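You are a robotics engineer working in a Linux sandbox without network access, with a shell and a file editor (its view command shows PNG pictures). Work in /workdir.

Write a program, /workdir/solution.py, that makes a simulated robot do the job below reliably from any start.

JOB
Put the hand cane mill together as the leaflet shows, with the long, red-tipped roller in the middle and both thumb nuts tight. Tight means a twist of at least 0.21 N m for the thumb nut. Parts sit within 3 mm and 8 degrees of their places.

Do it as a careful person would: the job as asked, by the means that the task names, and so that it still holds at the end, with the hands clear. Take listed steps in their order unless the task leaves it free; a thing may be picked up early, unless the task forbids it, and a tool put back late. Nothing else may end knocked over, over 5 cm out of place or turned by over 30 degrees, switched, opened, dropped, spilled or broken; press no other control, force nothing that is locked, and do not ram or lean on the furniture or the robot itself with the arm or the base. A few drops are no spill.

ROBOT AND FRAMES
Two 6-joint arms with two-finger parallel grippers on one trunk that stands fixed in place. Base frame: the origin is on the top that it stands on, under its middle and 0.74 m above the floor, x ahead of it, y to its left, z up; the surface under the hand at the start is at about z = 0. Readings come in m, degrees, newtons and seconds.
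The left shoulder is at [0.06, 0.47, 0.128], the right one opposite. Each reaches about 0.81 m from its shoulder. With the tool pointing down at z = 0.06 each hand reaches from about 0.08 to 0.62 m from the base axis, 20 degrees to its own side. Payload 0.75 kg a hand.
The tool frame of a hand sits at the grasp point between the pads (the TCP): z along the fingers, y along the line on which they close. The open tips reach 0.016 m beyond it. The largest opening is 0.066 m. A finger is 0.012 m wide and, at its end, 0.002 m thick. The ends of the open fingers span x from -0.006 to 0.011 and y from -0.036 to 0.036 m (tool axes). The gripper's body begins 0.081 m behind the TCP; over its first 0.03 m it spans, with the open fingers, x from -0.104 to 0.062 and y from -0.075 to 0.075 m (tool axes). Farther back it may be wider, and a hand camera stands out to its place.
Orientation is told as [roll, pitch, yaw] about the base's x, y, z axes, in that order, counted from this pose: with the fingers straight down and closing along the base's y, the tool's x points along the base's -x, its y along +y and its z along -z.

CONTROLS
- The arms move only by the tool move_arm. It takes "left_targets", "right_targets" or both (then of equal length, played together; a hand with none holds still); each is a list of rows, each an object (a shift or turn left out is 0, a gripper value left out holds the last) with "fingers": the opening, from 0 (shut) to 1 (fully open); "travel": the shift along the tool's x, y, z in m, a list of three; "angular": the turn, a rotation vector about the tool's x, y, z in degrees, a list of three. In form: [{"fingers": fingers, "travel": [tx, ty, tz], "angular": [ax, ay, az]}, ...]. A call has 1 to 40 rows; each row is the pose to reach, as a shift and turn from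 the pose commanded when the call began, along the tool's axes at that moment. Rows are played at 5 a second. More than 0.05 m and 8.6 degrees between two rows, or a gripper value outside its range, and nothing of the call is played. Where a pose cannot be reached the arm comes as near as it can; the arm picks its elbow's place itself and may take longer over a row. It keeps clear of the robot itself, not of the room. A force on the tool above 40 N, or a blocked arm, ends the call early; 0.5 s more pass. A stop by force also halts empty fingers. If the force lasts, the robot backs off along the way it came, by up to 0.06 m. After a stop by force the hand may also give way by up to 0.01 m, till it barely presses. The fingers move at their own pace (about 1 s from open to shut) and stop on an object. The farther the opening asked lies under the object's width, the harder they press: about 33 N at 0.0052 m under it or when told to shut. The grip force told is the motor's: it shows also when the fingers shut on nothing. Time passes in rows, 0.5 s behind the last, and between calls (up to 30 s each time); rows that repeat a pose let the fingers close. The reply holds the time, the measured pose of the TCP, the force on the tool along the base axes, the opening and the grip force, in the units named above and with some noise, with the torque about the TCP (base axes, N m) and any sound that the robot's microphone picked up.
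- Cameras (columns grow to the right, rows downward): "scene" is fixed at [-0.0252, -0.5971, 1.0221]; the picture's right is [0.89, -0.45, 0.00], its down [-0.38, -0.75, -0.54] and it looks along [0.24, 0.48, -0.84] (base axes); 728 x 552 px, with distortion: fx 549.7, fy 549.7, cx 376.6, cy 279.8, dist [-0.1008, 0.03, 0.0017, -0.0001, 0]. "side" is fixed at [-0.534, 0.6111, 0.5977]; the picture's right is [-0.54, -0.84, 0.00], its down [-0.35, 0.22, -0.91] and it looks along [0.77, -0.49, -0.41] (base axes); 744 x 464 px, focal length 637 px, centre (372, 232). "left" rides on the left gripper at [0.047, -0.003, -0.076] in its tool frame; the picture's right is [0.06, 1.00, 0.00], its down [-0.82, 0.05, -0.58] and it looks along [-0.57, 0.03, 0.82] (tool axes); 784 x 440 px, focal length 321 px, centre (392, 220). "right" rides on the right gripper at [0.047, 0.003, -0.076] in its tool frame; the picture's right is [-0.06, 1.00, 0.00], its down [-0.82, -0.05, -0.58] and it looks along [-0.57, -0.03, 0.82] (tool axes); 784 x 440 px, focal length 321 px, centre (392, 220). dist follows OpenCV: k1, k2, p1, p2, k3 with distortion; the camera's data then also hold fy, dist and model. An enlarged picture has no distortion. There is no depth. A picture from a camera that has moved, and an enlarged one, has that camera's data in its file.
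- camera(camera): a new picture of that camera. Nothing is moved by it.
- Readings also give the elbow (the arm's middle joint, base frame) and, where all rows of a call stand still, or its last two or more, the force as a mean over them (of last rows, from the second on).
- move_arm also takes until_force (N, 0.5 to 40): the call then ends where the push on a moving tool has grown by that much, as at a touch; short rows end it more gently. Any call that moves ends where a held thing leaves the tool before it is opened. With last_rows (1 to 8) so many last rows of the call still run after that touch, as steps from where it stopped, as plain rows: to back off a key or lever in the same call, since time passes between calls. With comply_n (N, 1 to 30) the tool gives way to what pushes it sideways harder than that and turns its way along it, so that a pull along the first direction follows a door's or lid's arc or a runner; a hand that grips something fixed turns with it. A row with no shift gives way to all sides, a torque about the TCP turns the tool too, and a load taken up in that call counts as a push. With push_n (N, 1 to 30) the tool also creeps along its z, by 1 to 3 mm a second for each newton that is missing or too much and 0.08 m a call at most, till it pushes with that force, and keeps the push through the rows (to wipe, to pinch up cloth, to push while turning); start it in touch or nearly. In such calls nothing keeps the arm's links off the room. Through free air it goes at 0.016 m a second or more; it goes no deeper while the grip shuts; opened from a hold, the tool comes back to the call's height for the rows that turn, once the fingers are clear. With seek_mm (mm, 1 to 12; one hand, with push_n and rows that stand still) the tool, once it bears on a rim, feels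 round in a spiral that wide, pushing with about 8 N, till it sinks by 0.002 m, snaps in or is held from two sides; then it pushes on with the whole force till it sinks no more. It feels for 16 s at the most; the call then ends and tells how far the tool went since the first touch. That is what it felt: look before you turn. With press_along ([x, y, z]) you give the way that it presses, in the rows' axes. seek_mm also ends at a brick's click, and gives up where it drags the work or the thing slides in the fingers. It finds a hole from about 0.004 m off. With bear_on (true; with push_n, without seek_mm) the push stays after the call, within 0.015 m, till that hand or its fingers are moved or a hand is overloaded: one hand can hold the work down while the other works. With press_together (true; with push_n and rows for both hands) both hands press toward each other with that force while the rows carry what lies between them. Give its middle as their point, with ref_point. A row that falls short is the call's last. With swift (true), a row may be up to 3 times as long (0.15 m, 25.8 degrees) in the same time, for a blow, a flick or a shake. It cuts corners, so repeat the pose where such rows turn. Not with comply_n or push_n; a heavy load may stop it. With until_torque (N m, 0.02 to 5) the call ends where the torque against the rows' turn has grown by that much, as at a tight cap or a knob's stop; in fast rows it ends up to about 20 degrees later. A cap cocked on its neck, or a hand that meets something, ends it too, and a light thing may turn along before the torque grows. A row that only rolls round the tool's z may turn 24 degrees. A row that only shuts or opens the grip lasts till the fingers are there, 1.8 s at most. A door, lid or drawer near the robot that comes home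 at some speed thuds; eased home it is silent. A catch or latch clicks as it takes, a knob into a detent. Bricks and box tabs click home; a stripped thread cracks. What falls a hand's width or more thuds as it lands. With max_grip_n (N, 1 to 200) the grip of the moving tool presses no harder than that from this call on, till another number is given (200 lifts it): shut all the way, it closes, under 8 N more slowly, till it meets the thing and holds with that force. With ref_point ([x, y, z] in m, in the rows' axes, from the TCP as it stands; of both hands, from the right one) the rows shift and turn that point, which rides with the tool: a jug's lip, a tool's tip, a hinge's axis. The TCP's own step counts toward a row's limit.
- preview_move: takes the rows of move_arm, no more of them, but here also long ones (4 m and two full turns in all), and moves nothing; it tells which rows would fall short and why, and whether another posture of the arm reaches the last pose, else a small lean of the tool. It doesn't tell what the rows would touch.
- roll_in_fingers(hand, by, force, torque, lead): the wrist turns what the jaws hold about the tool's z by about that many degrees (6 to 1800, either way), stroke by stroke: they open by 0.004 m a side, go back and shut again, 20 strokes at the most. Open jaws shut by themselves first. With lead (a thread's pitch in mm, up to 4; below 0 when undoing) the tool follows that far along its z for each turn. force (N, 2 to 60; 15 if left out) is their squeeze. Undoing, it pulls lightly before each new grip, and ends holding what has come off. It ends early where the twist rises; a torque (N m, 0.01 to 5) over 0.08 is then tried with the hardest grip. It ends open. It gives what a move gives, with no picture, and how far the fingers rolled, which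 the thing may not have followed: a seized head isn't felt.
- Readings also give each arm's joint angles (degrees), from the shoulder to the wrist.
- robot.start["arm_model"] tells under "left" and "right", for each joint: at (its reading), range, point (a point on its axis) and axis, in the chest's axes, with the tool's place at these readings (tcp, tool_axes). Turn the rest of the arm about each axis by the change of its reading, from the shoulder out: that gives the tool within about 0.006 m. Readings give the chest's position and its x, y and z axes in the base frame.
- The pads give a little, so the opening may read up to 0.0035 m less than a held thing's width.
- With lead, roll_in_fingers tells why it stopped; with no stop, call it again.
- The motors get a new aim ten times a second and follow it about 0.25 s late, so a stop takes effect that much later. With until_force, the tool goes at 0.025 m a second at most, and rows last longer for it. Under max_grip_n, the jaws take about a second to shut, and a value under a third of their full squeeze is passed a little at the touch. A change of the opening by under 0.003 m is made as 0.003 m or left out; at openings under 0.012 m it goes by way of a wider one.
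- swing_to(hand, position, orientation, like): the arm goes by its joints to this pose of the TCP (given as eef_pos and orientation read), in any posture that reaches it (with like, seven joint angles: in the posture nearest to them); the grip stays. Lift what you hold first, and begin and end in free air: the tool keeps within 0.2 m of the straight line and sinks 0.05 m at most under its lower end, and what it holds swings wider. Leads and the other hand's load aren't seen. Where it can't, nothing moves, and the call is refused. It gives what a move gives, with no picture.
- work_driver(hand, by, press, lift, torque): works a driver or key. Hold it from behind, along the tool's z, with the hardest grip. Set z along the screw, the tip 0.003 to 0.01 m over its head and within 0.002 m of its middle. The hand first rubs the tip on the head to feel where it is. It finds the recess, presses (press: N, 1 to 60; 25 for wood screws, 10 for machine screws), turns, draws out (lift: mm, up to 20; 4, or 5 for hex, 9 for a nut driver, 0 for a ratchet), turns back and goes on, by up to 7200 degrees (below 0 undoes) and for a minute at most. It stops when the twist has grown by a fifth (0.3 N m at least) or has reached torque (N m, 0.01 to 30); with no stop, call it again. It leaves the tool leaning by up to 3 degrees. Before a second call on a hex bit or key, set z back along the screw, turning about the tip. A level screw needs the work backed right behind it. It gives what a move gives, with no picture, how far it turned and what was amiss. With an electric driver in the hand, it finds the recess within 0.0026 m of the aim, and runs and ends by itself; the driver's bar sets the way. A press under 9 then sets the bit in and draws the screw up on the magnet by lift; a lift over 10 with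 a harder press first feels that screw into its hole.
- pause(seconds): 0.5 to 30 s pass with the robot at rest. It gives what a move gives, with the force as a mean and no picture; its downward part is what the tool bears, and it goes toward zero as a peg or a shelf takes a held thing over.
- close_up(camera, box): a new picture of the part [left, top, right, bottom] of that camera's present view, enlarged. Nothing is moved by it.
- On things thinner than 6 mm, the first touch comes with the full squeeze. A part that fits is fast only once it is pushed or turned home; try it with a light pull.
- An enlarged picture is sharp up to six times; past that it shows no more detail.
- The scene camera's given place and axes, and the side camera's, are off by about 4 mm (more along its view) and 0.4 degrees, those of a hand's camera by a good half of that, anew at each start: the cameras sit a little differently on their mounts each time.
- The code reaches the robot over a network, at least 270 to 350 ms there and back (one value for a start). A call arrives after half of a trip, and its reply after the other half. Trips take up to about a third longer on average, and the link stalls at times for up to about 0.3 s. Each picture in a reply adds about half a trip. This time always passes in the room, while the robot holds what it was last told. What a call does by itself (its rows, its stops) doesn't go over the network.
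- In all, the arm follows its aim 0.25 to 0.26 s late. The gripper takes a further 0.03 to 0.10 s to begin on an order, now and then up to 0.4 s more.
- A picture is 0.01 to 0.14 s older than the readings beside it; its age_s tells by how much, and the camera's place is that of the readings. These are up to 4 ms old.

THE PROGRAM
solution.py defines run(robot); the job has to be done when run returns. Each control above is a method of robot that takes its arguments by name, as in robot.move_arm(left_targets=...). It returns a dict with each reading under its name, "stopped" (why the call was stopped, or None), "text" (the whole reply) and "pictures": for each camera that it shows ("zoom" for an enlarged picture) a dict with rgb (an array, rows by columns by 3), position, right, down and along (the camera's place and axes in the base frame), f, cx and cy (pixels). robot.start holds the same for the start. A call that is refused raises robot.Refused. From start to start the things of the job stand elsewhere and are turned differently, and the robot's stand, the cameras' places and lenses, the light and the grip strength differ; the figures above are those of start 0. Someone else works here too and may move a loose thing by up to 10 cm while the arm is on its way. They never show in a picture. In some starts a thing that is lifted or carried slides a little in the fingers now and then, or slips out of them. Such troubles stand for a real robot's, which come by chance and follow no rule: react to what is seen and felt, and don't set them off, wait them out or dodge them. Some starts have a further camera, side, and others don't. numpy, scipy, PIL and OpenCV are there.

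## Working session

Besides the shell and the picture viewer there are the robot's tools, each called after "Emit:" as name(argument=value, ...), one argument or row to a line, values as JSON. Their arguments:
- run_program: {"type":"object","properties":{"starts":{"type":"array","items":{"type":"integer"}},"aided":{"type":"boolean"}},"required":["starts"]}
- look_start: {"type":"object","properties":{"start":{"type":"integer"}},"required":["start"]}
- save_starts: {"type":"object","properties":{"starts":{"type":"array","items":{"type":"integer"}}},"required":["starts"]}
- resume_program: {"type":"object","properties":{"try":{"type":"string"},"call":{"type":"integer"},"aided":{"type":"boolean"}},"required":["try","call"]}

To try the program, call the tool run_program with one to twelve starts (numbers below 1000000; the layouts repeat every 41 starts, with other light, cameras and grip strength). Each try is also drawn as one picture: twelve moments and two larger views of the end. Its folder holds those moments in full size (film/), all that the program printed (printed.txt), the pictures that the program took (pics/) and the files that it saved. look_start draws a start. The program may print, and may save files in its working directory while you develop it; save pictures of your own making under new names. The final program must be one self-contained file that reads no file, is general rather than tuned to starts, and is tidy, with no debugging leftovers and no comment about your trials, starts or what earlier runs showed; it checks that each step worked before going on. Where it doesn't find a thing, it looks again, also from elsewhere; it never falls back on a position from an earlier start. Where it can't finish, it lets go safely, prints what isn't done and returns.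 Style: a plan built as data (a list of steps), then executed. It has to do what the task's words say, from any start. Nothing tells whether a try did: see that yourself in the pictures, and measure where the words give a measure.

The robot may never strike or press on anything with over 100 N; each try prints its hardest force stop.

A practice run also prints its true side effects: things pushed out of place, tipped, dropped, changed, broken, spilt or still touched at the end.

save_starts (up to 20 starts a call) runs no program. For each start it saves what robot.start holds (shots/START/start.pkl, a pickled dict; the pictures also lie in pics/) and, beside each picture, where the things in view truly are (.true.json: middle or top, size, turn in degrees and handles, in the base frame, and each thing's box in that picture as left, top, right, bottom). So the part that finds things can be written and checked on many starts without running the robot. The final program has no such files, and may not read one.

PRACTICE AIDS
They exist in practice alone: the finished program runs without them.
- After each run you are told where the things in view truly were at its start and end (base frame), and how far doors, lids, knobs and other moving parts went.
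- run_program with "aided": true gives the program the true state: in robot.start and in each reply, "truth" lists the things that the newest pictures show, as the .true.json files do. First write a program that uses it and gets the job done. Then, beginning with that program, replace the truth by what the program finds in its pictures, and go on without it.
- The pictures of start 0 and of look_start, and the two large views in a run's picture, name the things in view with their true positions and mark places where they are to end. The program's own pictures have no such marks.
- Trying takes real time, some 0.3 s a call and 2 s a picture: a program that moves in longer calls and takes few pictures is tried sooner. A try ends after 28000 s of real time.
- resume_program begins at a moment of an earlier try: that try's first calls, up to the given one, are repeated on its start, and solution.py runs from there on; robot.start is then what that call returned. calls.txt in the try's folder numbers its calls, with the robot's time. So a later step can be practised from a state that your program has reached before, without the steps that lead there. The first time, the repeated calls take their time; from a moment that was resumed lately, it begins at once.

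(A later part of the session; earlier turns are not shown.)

```bash
cd /workdir; cat src/9_job.py
```

```text
# ---------------------------------------------------------------- the job

@dataclass(frozen=True)
class Place:
    """Where a part goes in the mill."""
    name: str
    kind: Kind
    y: float                # along the mill
    seat: float             # height of the part's underside when it is home
    entry: float            # and when it first has to be lined up
    way: tuple = ((0, 0, 24), (0, 0, 4))    # how it comes there, as offsets from the entry
    on_shaft: bool = False
    slack: float = 4        # it may be let go so far above its seat, where the fingertips land


@dataclass
class Hold:
    """How a part was taken up."""
    arm: Arm
    grip: Grip
    origin: Site            # where it lay, if that was on the bare table
    itinerary: Itinerary
    tries: int = 0          # at fitting it in this grip
    seen: bool = True       # whether the last look showed it in the hand

    @property
    def present_grip(self):
        return Grip(inverse(self.arm.load.in_hand), self.grip.width)

    @property
    def fit_for_use(self):
        slide = distance(*(apply(grip.pose, (0, 0, 11))[0] for grip in (self.grip, self.present_grip)))
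        return self.seen and self.tries < 2 and slide < self.arm.load.kind.play


ATTEMPTS = 7
EMPTY = 5                   # fingers that shut to less than this hold nothing
HOPS = np.r_[[(0, 0)], circle(1.2, 4), [(0, 0)], circle(2.2, 6, phase=45), circle(3.2, 8)]
NUT_THREAD = 7.5            # how far a nut has to be screwed down from where it comes to rest
STROKE = 155                # the wrist rolls so far either way
TIGHT_ENOUGH, TWIST_WANTED = 0.26, 0.33     # N m


class Job(Workplace):
    def __init__(self, robot, plan):
        parts = [step.place.kind for step in plan if step.action is Job.fit]
        super().__init__(robot, Counter([BASE, *FURNISHINGS, *parts]))
        self.robot = robot
        self.fitted = {}        # the part in each place that is filled
        self.hold = None
        self.failures = 0       # in the present step

    def attempt(self, step):
        """Carries a step out, trying again after trouble; tells whether it worked."""
        for self.failures in range(ATTEMPTS):
            try:
                if self.failures:
                    self.recover()
                step.action(self, *filter(None, [step.place]))
                return True
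            except (Trouble, self.robot.Refused) as trouble:
                print(f'Trying to {step.title}: {trouble}')
        return False

    def recover(self):
        """Finds out what the hands still hold, and frees those that hold nothing."""
        reply = self.robot.pause(seconds=1)
        for arm in self.arms:
            arm.note(reply)
            if arm.load and arm.gap < EMPTY:
                self.forget(self.release(arm))
            if arm.shut and not arm.load:
                arm.set_gap(arm.gap + 14)

    def give_up(self):
        """Puts down what is held and takes the hands away."""
        with contextlib.suppress(Trouble, self.robot.Refused):
            self.recover()
            if self.hold:
                self.put_down(self.bring(self.hold.origin)[1])
        with contextlib.suppress(Trouble, self.robot.Refused):
            self.clear_hands()

    # ------------------------------------------------------------ where parts go

    def seat(self, place, above=0):
        return self.base.pose @ shift(0, place.y, place.seat + above)

    def shaft(self, place):
        return next(part for other, part in self.fitted.items() if other.kind in LOOK_ALIKES and other.y == place.y)

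    def goal(self, place):
        turns = np.arange(place.kind.turns) * 360 / place.kind.turns
        if place.kind in (GEAR, CRANK):
            turns = heading(inverse(self.base.pose) @ self.shaft(place).pose) + 60 * np.arange(6)
        if place.kind is CRANK:
            turns = turns[np.argsort(np.sin(np.radians(turns)))[:1]]
        if place.kind is PLATE:
            turns += 90
        way = [self.base.pose[:3, :3] @ offset + (0, 0, place.entry - place.seat) for offset in place.way]
        return Site(self.seat(place) @ spin(Z, turns), (*way, (0, 0, place.slack - 3)), 47)

    def measure_shaft(self, place):
        """Finds how the roller that a part goes onto leans and is turned."""
        roller, top = self.shaft(place), self.seat(place, place.entry - place.seat - 8)[:3, 3]
        for slant in (18, 28, 10):
            picture = self.look(self.face(top, (125, 160, 200), slant=slant, anew=slant != 18), but=roller)
            self.world.doubt(roller, spread((0.2, 0.2, 0.3), (1, 1, 5)))
            if self.world.observe(picture, roller, roller.kind.yaws).sound:
                return
        raise Trouble('cannot make out the shaft')

    # ------------------------------------------------------------ taking up and putting down

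    def choose(self, parts, goal):
        """The part, arm and grip with which a goal is most easily reached; after failures, less surely so."""
        kind = parts[0].kind
        itinerary = Itinerary(kind, goal, self.arms, self.relief(), all(part.upright for part in parts))
        costs, poses = zip(*(itinerary.costs(table_site(kind, part.pose)) for part in parts))
        totals = itinerary.totals(np.array(costs) + RANDOM.uniform(0, 0.4 * self.failures, np.shape(costs)))
        if totals.min() == np.inf:
            raise Trouble(f'cannot get at a {kind.name}')
        part, arm, grip = np.unravel_index(totals.argmin(), totals.shape)
        return parts[part], self.arms[arm], kind.grips[grip], poses[part][arm, grip], itinerary

    def spot(self, arm, part):
        """Looks whether a part just before the hand is where it is believed to be."""
        picture = self.look(arm, but=part)
        self.world.doubt(part, ON_TABLE)
        seen = self.world.observe(picture, part, part.kind.yaws).sound
        if not seen:
            self.forget(part)
        return seen

    def pick(self, parts, goal):
        """Takes up one of these parts, after a last look at it."""
        for _ in range(3):
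            part, arm, grip, planned, itinerary = self.choose(parts, goal)
            self.go(arm, arm.joints_for(planned @ grip.pose @ shift(z=-BACK_OFF)))
            arm.set_gap(opening(grip))
            if not self.spot(arm, part):
                raise Trouble(f'the {part.kind.name} is not where it was')
            origin = table_site(part.kind, part.pose)
            if alike(pose := nearest(origin.poses, planned), planned, 7, 10):
                break
        else:
            raise Trouble(f'cannot line the hand up with the {part.kind.name}')
        tool = pose @ grip.pose
        for short, pace in ((22, 8), (5, 5), (0, 3)):
            arm.glide(tool @ shift(z=-short), pace)
        centred = tool @ shift(y=-grip.aside)
        in_hand = shift(y=-(inverse(arm.pose) @ centred)[Y, 3]) @ inverse(arm.pose) @ part.pose
        arm.set_gap(0)
        if abs(arm.gap - grip.width) > 5:
            arm.set_gap(opening(grip))
            arm.back_off()
            raise Trouble(f'missed the {part.kind.name}')
        on_table = apply(pose, part.kind.shape.corners)[:, Z].min() < 3
        self.hold = Hold(arm, Grip(inverse(part.pose) @ centred, grip.width), origin if on_table else None, itinerary)
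        arm.load, part.in_hand, part.clarity = part, in_hand, 0
        self.check_load()
        arm.glide(shift(*origin.way[0]) @ tool, 5)
        self.check_load()

    def check_load(self):
        arm = self.hold.arm
        if arm.gap < EMPTY:
            raise Trouble(f'the {arm.load.kind.name} slipped out')
        self.hold.seen = self.world.measure_load(arm.picture(self.arms))

    def bring(self, wanted):
        """Carries the held part to the start of a site's way, or a relay's; gives the site and the pose to end in."""
        arm, part = self.hold.arm, self.hold.arm.load
        for _ in range(4):
            before = part.in_hand
            site, pose = self.hold.itinerary.next_stop(arm, self.hold.present_grip, wanted)
            self.go(arm, arm.joints_for(shift(*site.way[0]) @ pose @ inverse(before)))
            self.check_load()
            if alike(inverse(before), inverse(part.in_hand), 5, 5):
                return site, pose
        raise Trouble(f'the {part.kind.name} keeps shifting in the fingers')

    def carry(self, pose, pace=5, learn=True):
        """Moves the held part straight to a pose; gives how far from it it ends."""
        arm = self.hold.arm
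        arm.glide(pose @ inverse(arm.load.in_hand), pace, learn)
        if arm.gap < EMPTY:
            raise Trouble(f'the {arm.load.kind.name} slipped out')
        return (arm.pose @ arm.load.in_hand)[:3, 3] - pose[:3, 3]

    def line_up(self, pose):
        """Brings the underside of the held part to a pose as nearly as the joints allow."""
        arm = self.hold.arm
        for _ in range(5):
            askew, tool = arm.pose @ arm.load.in_hand, pose @ inverse(arm.load.in_hand)
            swing = (askew[:3, 3] - arm.pose[:3, 3]) - (pose[:3, 3] - tool[:3, 3])
            swing *= np.linalg.norm(swing) < 1.5
            miss = self.carry(shift(*-swing) @ pose, 3) - swing
            if np.linalg.norm(miss[:2]) < 0.55 and abs(miss[Z]) < 1.5:
                break

    def release(self, arm):
        part = arm.load
        part.pose = arm.pose @ part.in_hand
        arm.load = part.in_hand = self.hold = None
        return part

    def let_go(self):
        arm, gap = self.hold.arm, opening(self.hold.grip)
        part = self.release(arm)
        arm.set_gap(gap)
        arm.back_off()
        return arm, part

    def put_down(self, pose):
        self.carry(shift(z=12) @ pose)
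        self.line_up(shift(z=4) @ pose)
        self.carry(shift(z=-2) @ pose, 1.5, learn=False)
        arm, part = self.let_go()
        part.pose = pose
        self.spot(arm, part)

    def make_room(self):
        """Moves the parts that could not be got at once the mill stands beside them."""
        def free(part, relief):
            site = table_site(part.kind, part.pose)
            return any(np.isfinite(grip_costs(arm, site, part.kind.grips, part.kind, relief)[0]).any() for arm in self.arms)

        for kind in (PLATE, NUT, BUSH, GEAR, CRANK):
            if self.hold:
                self.put_down(self.bring(None)[1])
            for part in self.loose(kind):
                if not free(part, self.relief((FINISHED_MILL, self.base.pose))) and free(part, self.relief()):
                    self.pick([part], None)
                    self.put_down(self.bring(None)[1])

    # ------------------------------------------------------------ fitting

    def fit(self, place):
        """Gets a part to its place, handing it on by way of the table where needed, and puts it in."""
        if place.on_shaft and not self.hold:
            self.measure_shaft(place)
        for _ in range(8):
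            if not self.hold:
                parts = self.loose(place.kind)
                in_the_way = [part for part in parts if distance(part.pose[:2, 3], self.seat(place)[:2, 3]) < 30]
                self.pick(in_the_way or parts, self.goal(place))
            goal = self.goal(place)
            site, pose = self.bring(goal if self.hold.fit_for_use else self.hold.origin)
            if site is not goal:
                self.put_down(pose)
            elif self.hold.fit_for_use:
                break
        else:
            raise Trouble(f'cannot get a {place.kind.name} to the mill')
        self.hold.tries += 1
        self.insert(place, pose)
        if place.kind is CRANK:
            self.carry(self.seat(place, 1) @ spin(Z, -90), learn=False)
        arm, part = self.let_go()
        if place.on_shaft:
            self.press(arm, place)
        self.confirm(arm, part, self.seat(place))
        part.fitted, self.fitted[place] = True, part

    def insert(self, place, pose):
        """Lowers the held part home, hopping about a little wherever it catches."""
        top, aside = place.entry - place.seat, np.zeros(3)
        for offset in self.goal(place).way[1:-2]:
            self.carry(shift(*offset) @ pose)
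        if len(place.way) > 2:
            self.check_load()
        home = nearest(self.goal(place).poses, pose)
        if place.on_shaft:
            aside[:2] = (apply(self.shaft(place).pose, (0, 0, place.entry - ROLLER_SEAT))[0] - home[:3, 3])[:2]

        def level(height, offset):
            return shift(*offset, height) @ shift(*aside * np.clip(height / top, 0, 1)) @ home

        def lower(height, offset, turn=0):
            aim = max(height - 11, -4)
            return aim + self.carry(level(aim, offset) @ spin(Z, turn), 2.5, learn=False)[Z]

        height = top + 4
        for offset in HOPS:
            self.line_up(level(height, offset))
            wiggles = [9, -9, 0] * (place.kind in (GEAR, CRANK))
            while True:
                reached = lower(height, offset)
                while reached > max(height - 2, place.slack) and wiggles:
                    reached = lower(height, offset, turn := wiggles.pop(0))
                    if reached <= height - 2:
                        home = home @ spin(Z, turn)
                if reached < 1.5 or reached > height - 2:
                    break
                height = reached
            if reached < place.slack:
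                return
            height = reached + 4
        raise Trouble(f'the {place.kind.name} will not go home')

    def press(self, arm, place):
        """Pushes a part down its shaft with the fingertips."""
        corners, tool = place.kind.shape.corners, arm.pose
        top = self.seat(place, corners[distance(corners[:, :2], 0) < 20, Z].max())[:3, 3]
        tool[:3, 3] = top - 16 * tool[:3, Z] + (0, 0, FINGERTIP * abs(tool[Z, X]))
        if arm.reaches(shift(z=(12, -7)) @ tool).all():
            arm.glide(shift(z=12) @ tool, 4)
            arm.set_gap(19)
            arm.glide(shift(z=-7) @ tool, 2.5, learn=False)
            arm.glide(shift(z=12) @ tool, 4)
            arm.set_gap(44)
            arm.back_off()

    def confirm(self, arm, part, seat, turns=(0,)):
        """Looks whether a part sits on its seat, from other sides if the first look does not show that."""
        expected, seen = shift(*seat[:3, 3]) @ spin(Z, heading(part.pose)), None
        for slant in (None, 25, 12):
            part.pose = expected
            if slant:
                arm = self.face(part.middle, np.array((130, 180, 240)) + part.kind.shape.radius, slant=slant, anew=True)
            picture = self.look(arm, but=part)
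            self.world.doubt(part, spread((0.7, 0.7, 2.5), (1.5, 1.5, 4)))
            if self.world.observe(picture, part, turns).sound:
                seen = part.pose
                if distance(seen[:3, 3], seat[:3, 3]) < 3.3 and lean(seen) < 5:
                    return
        if seen is not None:
            part.pose = seen
        elif not part.fitted:
            self.forget(part)
        raise Trouble(f'the {part.kind.name} does not sit as it should')

    def tighten(self, place):
        """Spins a nut down its stud with a light grip, then twists it tight with a firm one."""
        nut, seat = self.fitted[place], self.seat(place, -NUT_THREAD)
        tools = seat @ shift(z=24) @ DOWNWARD @ spin(Z, np.arange(0, 360, 15))
        postures = [(arm, arm.joints_for(tools @ shift(z=-30))) for arm in self.arms]
        arm, joints = min(postures, key=lambda pair: pair[0].strain(pair[1]).min())
        start = np.argmin(np.abs(arm.side * joints[:, 5] + STROKE))
        if not arm.reaches(tools[start]):
            raise Trouble('cannot reach the nut from above')
        self.go(arm, joints[start])
        arm.set_gap(44)
        for _ in range(2):
            arm.glide(tools[start], 4)
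        for _ in range(12):
            if arm.roll_to(0, STROKE, until_torque=0.12, max_grip_n=11) is None:
                break
            arm.roll_to(44, -STROKE)
        arm.roll_to(44, -70)
        friction, twist = arm.roll(44, 10) or 0, 0
        for _ in range(10):
            twist = max(twist, (arm.roll(0, 2.5, max_grip_n=200) or 0) - max(friction, 0))
            if twist > TWIST_WANTED:
                break
        arm.set_gap(44)
        arm.back_off()
        if twist < TIGHT_ENOUGH:
            raise Trouble(f'the nut took only {twist:.2f} N m')
        self.confirm(arm, nut, seat, nut.kind.yaws)

    def look_over(self):
        """Checks that the parts on top of the mill are all still there."""
        parts = {part: place.name for place, part in self.fitted.items() if place.seat > PLATE_TOP}
        for picture in self.hand_views([apply(self.base.pose, (0, y, PLATE_TOP))[0] for y in (40, -40, 0)], 120):
            parts = {part: name for part, name in parts.items() if not self.world.observe(picture, part).sound}
            if not parts:
                return
        raise Trouble(f"cannot see the {', '.join(parts.values())} in place")


@dataclass(frozen=True)
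class Step:
    title: str
    action: callable
    place: Place = None


SHAFTS = (('middle', 0, LONG, LONG_ROLLER), ('left', PITCH, SHORT, SHORT_ROLLER), ('right', -PITCH, SHORT, SHORT_ROLLER))
STUDS = (('left', STUD_Y), ('right', -STUD_Y))
ROLLERS = [Place(f'{side} roller', kind, y, ROLLER_SEAT, BEARING_TOP, ((-48, y / 10, 22), (0, y / 16, 8), (0, 0, 4)))
           for side, y, kind, _ in SHAFTS]
TUBES = [Place(f'{side} spacer tube', TUBE, y, TUBE_SEAT, STUD_TOP) for side, y in STUDS]
BRIDGE = Place('bridge plate', PLATE, 0, PLATE_SEAT, STUD_TOP, ((0, 0, 52), (0, 0, 36), (0, 0, 4)))
NUTS = [Place(f'{side} thumb nut', NUT, y, PLATE_TOP + NUT_THREAD, STUD_TOP) for side, y in STUDS]
BUSHES = [Place(f'{side} bush', BUSH, y, BUSH_SEAT, ROLLER_SEAT + length, on_shaft=True, slack=7)
          for side, y, _, length in SHAFTS]
GEARS = [Place(f'{side} gear', GEAR, y, GEAR_SEAT, ROLLER_SEAT + length, on_shaft=True) for side, y, _, length in SHAFTS]
HANDLE = Place('crank', CRANK, 0, CRANK_SEAT, ROLLER_SEAT + LONG_ROLLER, on_shaft=True)

PLAN = [
    Step('find the base', Job.find_mill),
    Step('find the parts', Job.survey),
    Step('make room round the mill', Job.make_room),
    *(Step(f'fit the {place.name}', Job.fit, place) for place in (*ROLLERS, *TUBES, BRIDGE)),
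    *(Step(f'{action.__name__} the {place.name}', action, place) for place in NUTS for action in (Job.fit, Job.tighten)),
    *(Step(f'fit the {place.name}', Job.fit, place) for place in (*BUSHES, *GEARS, HANDLE)),
    Step('look the mill over', Job.look_over),
    Step('take the hands away', Job.clear_hands),
]


def run(robot):
    job = Job(robot, PLAN)
    for index, step in enumerate(PLAN):
        if not job.attempt(step):
            job.give_up()
            print('Not done:', '; '.join(left.title for left in PLAN[index:]))
            return
    print('The mill is together.')
```

```bash
cd /workdir; cat src/1_frames.py src/2_shapes.py
```

```text
"""Puts the hand cane mill together.

The parts are found by matching edge models to the pictures.  The same matches calibrate the
arms, whose readings are off by degrees.  The job is the list PLAN; each of its steps picks a
part up (handing it on by way of the table where one grip will not do), fits it and checks it.

Lengths are in mm and angles in degrees.  A pose is a 4 x 4 matrix; a twist is a small change of
pose, a shift followed by a rotation vector in radians.
"""
import contextlib
import functools
import itertools
import math
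from collections import Counter
from dataclasses import dataclass

import cv2
import numpy as np
from scipy.linalg import block_diag
from scipy.spatial import ConvexHull
from scipy.spatial.transform import Rotation

X, Y, Z = 0, 1, 2
RANDOM = np.random.default_rng(0)


class Trouble(Exception):
    """Something went otherwise than planned; the step may be tried again."""


# ---------------------------------------------------------------- poses

def shift(x=0, y=0, z=0):
    offset = np.stack(np.broadcast_arrays(x, y, z), -1)
    pose = np.tile(np.eye(4), offset.shape[:-1] + (1, 1))
    pose[..., :3, 3] = offset
    return pose


def spin(axis, degrees):
    angle = np.radians(degrees)
    pose = np.tile(np.eye(4), np.shape(angle) + (1, 1))
    i, j = (axis + 1) % 3, (axis + 2) % 3
    pose[..., i, i] = pose[..., j, j] = np.cos(angle)
    pose[..., j, i], pose[..., i, j] = np.sin(angle), -np.sin(angle)
    return pose


inverse = np.linalg.inv
IDENTITY = np.eye(4)
DOWNWARD = spin(Y, 180)


def apply(pose, points):
    return np.asarray(points) @ np.swapaxes(pose[..., :3, :3], -1, -2) + pose[..., None, :3, 3]


def nudge(pose, twist):
    moved = pose.copy()
    moved[:3, :3] = cv2.Rodrigues(np.asarray(twist[3:], float))[0] @ pose[:3, :3]
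    moved[:3, 3] += twist[:3]
    return moved


def twist_from(start, end):
    turn = Rotation.from_matrix(end[:3, :3] @ start[:3, :3].T)
    return np.r_[end[:3, 3] - start[:3, 3], turn.as_rotvec()]


def spread(mm, degrees):
    """Standard deviations of a twist."""
    return np.r_[np.broadcast_to(mm, 3), np.radians(np.broadcast_to(degrees, 3))]


def lean(pose, axis=Z):
    """Angle between an axis of the pose and the vertical."""
    return np.degrees(np.arccos(np.clip(pose[..., Z, axis], -1, 1)))


def heading(pose):
    return math.degrees(math.atan2(pose[Y, X], pose[X, X]))


def distance(a, b):
    return np.linalg.norm(np.subtract(a, b), axis=-1)


def nearest(poses, pose):
    """The one of these poses that is turned most like a given one."""
    return poses[(poses[:, :3, :3] * pose[:3, :3]).sum((1, 2)).argmax()]


def alike(a, b, mm, degrees):
    twist = twist_from(a, b)
    return np.linalg.norm(twist[:3]) < mm and np.degrees(np.linalg.norm(twist[3:])) < degrees
# ---------------------------------------------------------------- shapes

EDGE_STEP = 0.75


def circle(radius, count, at=(0, 0), phase=0):
    angle = np.radians(phase + np.arange(count) * 360 / count)
    return np.c_[np.cos(angle), np.sin(angle)] * np.reshape(radius, (-1, 1)) + at


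def rectangle(x0, x1, y0, y1):
    return np.array([[x0, y0], [x1, y0], [x1, y1], [x0, y1]], float)


class Shape:
    """The edges that a thing shows in pictures, and the convex solids that it fills."""

    def __init__(self):
        self.marks = np.zeros((0, 7))   # point, direction and weight of each bit of edge
        self.grain = np.zeros((0, 7))   # the same of a texture, whose edges have no exact place
        self.walls = []                 # upright cylinders, whose outline depends on the view
        self.solids = []

    def line(self, a, b, weight=1):
        self.marks = np.r_[self.marks, self.stroke(a, b, weight)]
        return self

    @staticmethod
    def stroke(a, b, weight):
        along = np.subtract(b, a)
        length = np.linalg.norm(along)
        count = max(1, round(length / EDGE_STEP))
        points = a + np.outer((np.arange(count) + 0.5) / count, along)
        return np.c_[points, np.tile([*along / length, weight], (count, 1))]

    def loop(self, corners, z, weight=1):
        for a, b in zip(corners, np.roll(corners, -1, 0)):
            self.line([*a, z], [*b, z], weight)
        return self

    def ring(self, radius, z, at=(0, 0), weight=1):
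        return self.loop(circle(radius, round(2 * np.pi * radius / EDGE_STEP), at), z, weight)

    def hull(self, points):
        self.solids.append(ConvexHull(points))
        return self

    def prism(self, corners, z0, z1):
        return self.hull([[*corner, z] for corner in corners for z in (z0, z1)])

    def drum(self, radius, z0, z1, at=(0, 0), weight=1):
        if weight:
            self.walls.append((np.array(at), radius, z0, z1, weight))
        return self.prism(circle(radius, 16, at), z0, z1)

    def edges(self, eye):
        marks = [self.marks]
        for at, radius, z0, z1, weight in self.walls:
            x, y = eye[:2] - at
            if math.hypot(x, y) > 1.15 * radius:
                for side in (1, -1):
                    angle = math.atan2(y, x) + side * math.acos(radius / math.hypot(x, y))
                    foot = at + radius * np.array([math.cos(angle), math.sin(angle)])
                    marks.append(self.stroke([*foot, z0], [*foot, z1], weight))
        return np.concatenate(marks)

    def planes(self):
        return [np.unique(solid.equations.round(6), axis=0) for solid in self.solids]

    def corners(self):
        return np.concatenate([solid.points for solid in self.solids])

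    def core(self):
        """Points well inside."""
        return np.concatenate([0.6 * solid.points + 0.4 * solid.points.mean(0) for solid in self.solids])

    def middle(self):
        return (self.corners.min(0) + self.corners.max(0)) / 2

    def radius(self):
        return distance(self.corners, self.middle).max()

    @functools.cache
    def skin(self, spacing):
        """Points all over the surface."""
        points = []
        for solid in self.solids:
            for a, b, c in solid.points[solid.simplices]:
                count = int(2 * max(distance(a, b), distance(a, c)) / spacing) + 2
                u, v = np.mgrid[0:1:count * 1j, 0:1:count * 1j].reshape(2, -1, 1)
                points.append((a + u * (b - a) + v * (c - a))[(u + v)[:, 0] < 1.001])
        points = np.concatenate(points)
        chosen = np.unique(np.round(points / spacing), axis=0, return_index=True)[1]
        return np.r_[self.corners, points[chosen]]


def pierce(planes, origins, directions):
    """Where rays enter and leave a convex solid; they miss it if they leave first."""
    outside = planes[:, :3] @ np.reshape(origins, (-1, 3)).T + planes[:, 3:] + 0.05
    rate = planes[:, :3] @ np.reshape(directions, (-1, 3)).T + 1e-9
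    crossing = -outside / rate
    return np.where(rate < 0, crossing, -np.inf).max(0), np.where(rate > 0, crossing, np.inf).min(0)


PITCH, STUD_Y, STUD_TOP = 49.5, 105, 139.3
BEARING_TOP, ROLLER_SEAT, TUBE_SEAT, PLATE_SEAT, PLATE_TOP = 36, 21, 30, 109, 121
BUSH_SEAT, GEAR_SEAT, CRANK_SEAT = 109, 127, 149
SHORT_ROLLER, LONG_ROLLER = 128.5, 149.5


def add_flange(shape, top, at=(0, 0)):
    shape.ring(15, top, at).ring(8.65, top, at).ring(7.3, top - 1.3, at, 0.5)
    return shape.ring(15, top - 6, at, 0.5).drum(15, top - 6, top - 1.4, at)


def base_shape():
    shape = Shape()
    for y in (-PITCH, 0, PITCH):
        add_flange(shape, BEARING_TOP, (0, y)).ring(21, 30, (0, y), 0.7).drum(21, 16, 30, (0, y), 0.5)
    for side in (-1, 1):
        stud = (0, side * STUD_Y)
        shape.ring(15, 29.8, stud, 0.7).drum(15, 16, 29.8, stud, 0.5).ring(3.15, STUD_TOP, stud)
        shape.drum(4, 30, 119, stud).drum(4, 119, STUD_TOP - 1, stud, 0).ring(4.65, 10.6, (0, side * 147.2))
        tab = [[x, side * y, 7.7] for x, y in ((-11.7, 137), (-11.7, 156.8), (11.7, 156.8), (11.7, 137))]
        for a, b in zip(tab, tab[1:]):
            shape.line(a, b, 0.3)
        shape.prism(rectangle(-11.7, 11.7, side * 134, side * 156.8), 0, 7.7)
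        shape.prism(rectangle(-54.5, 54.5, side * 129.5, side * 134.5), 0, 26.4)
        shape.prism(rectangle(side * 49.5, side * 54.5, -134.5, 134.5), 0, 26.4)
    tray = rectangle(-54.5, 54.5, -134.5, 134.5)
    shape.loop(tray, 26.4, 0.3).loop(tray, 1, 0.2).loop(rectangle(-49.5, 49.5, -129.5, 129.5), 26.4, 0.2)
    return shape.prism(tray, 0, 16).prism(rectangle(-74, -48, -16, 16), 8, 27)


def roller_shape(length):
    shape = Shape().drum(7, 0, 15).ring(7, 1, weight=0.5)
    shape.drum(23.85, 16.3, 83.5).ring(23.4, 16.3).ring(22.8, 84.3)
    shape.drum(7, 84, 104.5).ring(7, 84.3, weight=0.5).ring(7, 105, weight=0.5)
    shape.grain = np.concatenate([shape.stroke([*at, 20], [*at, 80], 2) for at in circle(23.9, 16)])
    hexagon = circle(6.5, 6, phase=30)
    shape.loop(circle(4.85, 6, phase=30), length, 2).loop(hexagon, length - 1.5, 2)
    for corner in hexagon:
        shape.line([*corner, 106], [*corner, length - 1.5])
    if length == LONG_ROLLER:
        shape.ring(3.5, length + 0.3, weight=3)
    return shape.prism(hexagon, 104, length - 1.5)


def tube_shape():
    shape = Shape().drum(10, 1.2, 77.8)
    for z, inward in ((0, 1), (79, -1)):
        shape.ring(10, z).ring(5.7, z).ring(4.45, z + inward, weight=0.5)
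    return shape


def plate_shape():
    shape, outline = Shape(), rectangle(-125, 125, -25, 25)
    for z in (0, 12):
        shape.loop(outline, z, 0.6)
        for x, radius in ((-STUD_Y, 4.8), (-PITCH, 10.85), (0, 10.85), (PITCH, 10.85), (STUD_Y, 4.8)):
            shape.ring(radius, z, (x, 0), 1.5)
    return shape.prism(outline, 0, 12)


def nut_shape():
    shape, outline = Shape(), circle(15.05 - 0.9 * np.cos(np.arange(64) * np.pi / 4), 64)
    shape.loop(outline, 17).loop(outline, 4.8).ring(4.7, 17, weight=0.4).ring(8.8, 0, weight=0.7).drum(9, 0, 4.8, weight=0)
    return shape.drum(14.1, 4.8, 17, weight=0).prism(circle(15.9, 8, phase=22.5), 7, 15)


def bush_shape():
    shape = add_flange(Shape(), 18).drum(10, 1.4, 12)
    return shape.ring(10, 0.7, weight=0.7).ring(8.5, 0, weight=0.7).ring(10, 12, weight=0.5)


def gear_shape():
    teeth = np.stack([circle(radius, 24, phase=phase) for radius, phase in
                      ((22.8, -5.2), (25.1, -1.9), (25.1, 1.9), (22.8, 5.2))], 1).reshape(-1, 2)
    shape, bore = Shape(), circle(6.8, 6, phase=30)
    shape.loop(teeth, 12, 0.5).loop(teeth, 0, 0.3).loop(bore, 22, 3)
    shape.ring(13.45, 22).ring(13.45, 12, weight=0.5).drum(13.45, 12, 22)
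    return shape.drum(23.5, 0, 12, weight=0)


def crank_shape():
    shape, knob = Shape(), (105, 0)
    shape.ring(15, 18).ring(15, 0, weight=0.5).drum(15, 0, 18).loop(circle(6.9, 6, phase=30), 18)
    shape.ring(12.85, 15.5, knob).ring(12.85, 2.5, knob, 0.5).drum(12.85, 2.5, 15.5, knob)
    shape.drum(11.4, 26, 61, knob).drum(9, 15.5, 73, knob, 0)
    for y in (-8.5, 8.5):
        shape.line([15, y, 14.3], [92, y, 14.3]).line([15, y, 4.5], [92, y, 4.5], 0.5)
    return shape.prism(rectangle(10, 95, -8.5, 8.5), 4.5, 14.3)


def block_shape():
    outline = rectangle(-165, 165, -35, 35)
    shape = Shape().loop(outline, 21.7).loop(outline, 0, 0.3).prism(outline, 0, 21.7)
    for x in (-130, -50, 30):
        shape.ring(7.7, 21.7, (x, 0), 3)
    return shape.drum(4, 21, 40, (90, 0), 0).drum(4, 21, 40, (140, 0), 0)


def leaflet_shape():
    """A board that leans back on a prop, with a grid of drawings on it."""
    def on_board(points):
        return apply(shift(0, -96, 1) @ spin(X, 59.1), np.insert(points, Z, 0, -1))

    board = on_board(rectangle(-210, 210, 2, 306))
    shape = Shape().hull(np.r_[board, [[x, 96, 0] for x in (-210, 210)]])
    rules = ([[(-202, y), (202, y)] for y in (10.4, 98.6, 186, 273.8)]
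             + [[(x, 98.6 if abs(x) == 101 else 10.4), (x, 273.8)] for x in (-202, -101, 0, 101, 202)])
    for a, b in [*zip(board, np.roll(board, 1, 0)), *on_board(np.array(rules))]:
        shape.line(a, b)
    return shape


FINGERTIP = 6.5     # half its width


def finger_shape():
    """In the tool's axes, with its pad at y = 0."""
    outline = ((FINGERTIP, 0, 16), (FINGERTIP, 2.5, 16), (29, 0, -45), (29, 24, -48), (24, 0, -81), (24, 29, -70))
    return Shape().hull([[side * x, y, z] for side in (1, -1) for x, y, z in outline])


def palm_shape():
    shape = Shape().prism(rectangle(-28, 28, -76, 76), -104, -78)
    shape.prism(rectangle(33, 63, -12, 12), -100, -68)
    return shape.prism(rectangle(-105, -25, -24, 24), -160, -96).drum(38, -230, -104, weight=0)


def stand_shape():
    """The robot's trunk and the feet of its arms, in the base frame."""
    shape = Shape().hull([[*corner, z] for z, x in ((0, 0), (130, 0), (700, -150))
                          for corner in circle(50, 12, (x, 0))])
    for y in (-470, 470):
        shape.drum(112, 0, 14, (60, y), 0).drum(78, 0, 170, (60, y), 0)
        shape.prism(rectangle(-160, 0, y - 75, y + 75), 0, 65)
    return shape


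FINGER, PALM, STAND = finger_shape(), palm_shape(), stand_shape()
LIMB = Shape().prism(rectangle(-35, 330, -55, 55), -40, 40)
FINISHED_MILL = Shape().prism(rectangle(-32, 32, -132, 132), 0, 155).drum(12, 0, 175, weight=0)
WALL = Shape().prism(rectangle(0, 120, -1300, 1300), 0, 1500)


def finger_poses(gap):
    return [turn @ shift(y=gap / 2) for turn in (IDENTITY, spin(Z, 180))]


@functools.cache
def hand_skin(gap, spacing):
    fingers = [apply(pose, FINGER.skin(spacing * 0.7)) for pose in finger_poses(gap)]
    return np.concatenate(fingers + [PALM.skin(spacing * 1.5)])


# ---------------------------------------------------------------- kinds of things

@dataclass(frozen=True, eq=False)
class Grip:
    pose: np.ndarray    # of the tool, in the part's frame
    width: float
    cost: float = 0
    aside: float = 0    # the hand stands so far off the part's middle, and draws it over as it shuts


def grips(point, width, depth, angles, turns=(0,), cost=0, aside=0):
    """Pinches of a point, `depth` short of the fingertips, from several angles off the z axis."""
    def pose(turn, angle):
        sine, cosine = abs(math.sin(math.radians(angle))), math.cos(math.radians(angle))
        corner = max(0, FINGERTIP * sine + depth * (cosine - 1)) * (abs(angle) < 55)
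        return shift(*point) @ shift(z=corner) @ spin(Z, turn) @ spin(Y, angle) @ DOWNWARD @ shift(0, aside, depth - 16)

    return [Grip(pose(turn, angle), width, cost, aside)
            for turn in turns for angle in sorted({*angles, *(-a for a in angles)})]


@dataclass(frozen=True, eq=False)
class Kind:
    name: str
    shape: Shape
    rests: tuple = (IDENTITY,)  # the ways in which it can lie on the table, upright first
    grips: tuple = ()
    turns: int = 1              # it fits in so many evenly spaced turns about its z axis
    period: float = 360         # the range of turns in which it has to be looked for
    easy_tilt: float = 20       # a tilt of the tool that is as bad as one more handing on
    seen: float = 0.42          # support from which a match is believed
    hue: float = None           # in degrees, if it has a strong colour
    play: float = np.inf        # how far it may slide in the fingers and still be fitted

    @property
    def yaws(self):
        """The turns to try in a close look, where a distant one cannot tell them apart."""
        return np.arange(0, self.period, 12) if 0 < self.period <= 60 else (0,)


def resting(shape, *angles):
    """Poses of a shape on the table, leaning by these angles, its middle over the origin."""
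    poses = []
    for angle in angles:
        pose = spin(Y, angle) @ shift(*-shape.middle)
        poses.append(shift(z=-apply(pose, shape.corners)[:, Z].min()) @ pose)
    return tuple(poses)


FROM_ABOVE, FROM_ASIDE = (0, 7, 14, 21, 29, 37, 45, 51), (45, 60, 75, 90, 105, 120, 135)
RED, AMBER, GREEN = 4, 36, 131


def roller_kind(name, length):
    holds = grips((0, 0, 98), 14, 8, FROM_ABOVE) + grips((0, 0, 53), 48, 12, FROM_ASIDE, cost=0.3)
    return part_kind(name, roller_shape(length), (90,), holds, turns=24, period=60, easy_tilt=30, seen=0.3)


def part_kind(name, shape, leans, holds, **details):
    return Kind(name, shape, (IDENTITY, *resting(shape, *leans)), holds, **details)


BASE = Kind('base', base_shape(), period=180, hue=GREEN)
BLOCK = Kind('draining block', block_shape(), hue=AMBER)
LEAFLET = Kind('leaflet', leaflet_shape(), (spin(Z, -90),), period=100, seen=0.47)
SHORT, LONG = roller_kind('short roller', SHORT_ROLLER), roller_kind('long roller', LONG_ROLLER)
TUBE = part_kind('spacer tube', tube_shape(), (90,),
                 grips((0, 0, 64), 20, 8, FROM_ABOVE) + grips((0, 0, 42), 20, 6, FROM_ASIDE, cost=0.3),
                 turns=24, period=0, easy_tilt=30)
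PLATE = part_kind('bridge plate', plate_shape(), (),
                  [grip for aside in (0, 5, -5)
                   for grip in grips((0, 0, 7.5), 50, 5, FROM_ABOVE, cost=abs(aside) / 5, aside=aside)],
                  turns=2, period=180, easy_tilt=25, hue=GREEN, play=8)
NUT = part_kind('thumb nut', nut_shape(), (90, 180), grips((0, 0, 11.5), 30, 5.5, FROM_ABOVE + FROM_ASIDE),
                turns=8, period=45, seen=0.35)
BUSH = part_kind('bronze bush', bush_shape(), (69, 180),
                 grips((0, 0, 15), 30, 3.5, FROM_ABOVE + FROM_ASIDE) + grips((0, 0, 4), 20, 3, (135,)),
                 turns=24, period=0, hue=AMBER)
GEAR = part_kind('gear', gear_shape(), (90, 180),
                 grips((0, 0, 18), 27, 3.5, FROM_ABOVE, (0, 15, 30, 45))
                 + grips((0, 0, 6), 50, 1, FROM_ASIDE, (0, 30), cost=0.3), turns=6, period=60)
CRANK = part_kind('crank', crank_shape(), (),
                  grips((38, 0, 9), 17, 5.5, FROM_ABOVE, (0, 180)) + grips((55, 0, 9), 17, 5.5, FROM_ABOVE, (0, 180), 0.4)
                  + grips((0, 0, 11), 30, 6, (0, 14, 29), (-35, 0, 35, 145, 180, 215), 1.5), easy_tilt=30, hue=RED)
```

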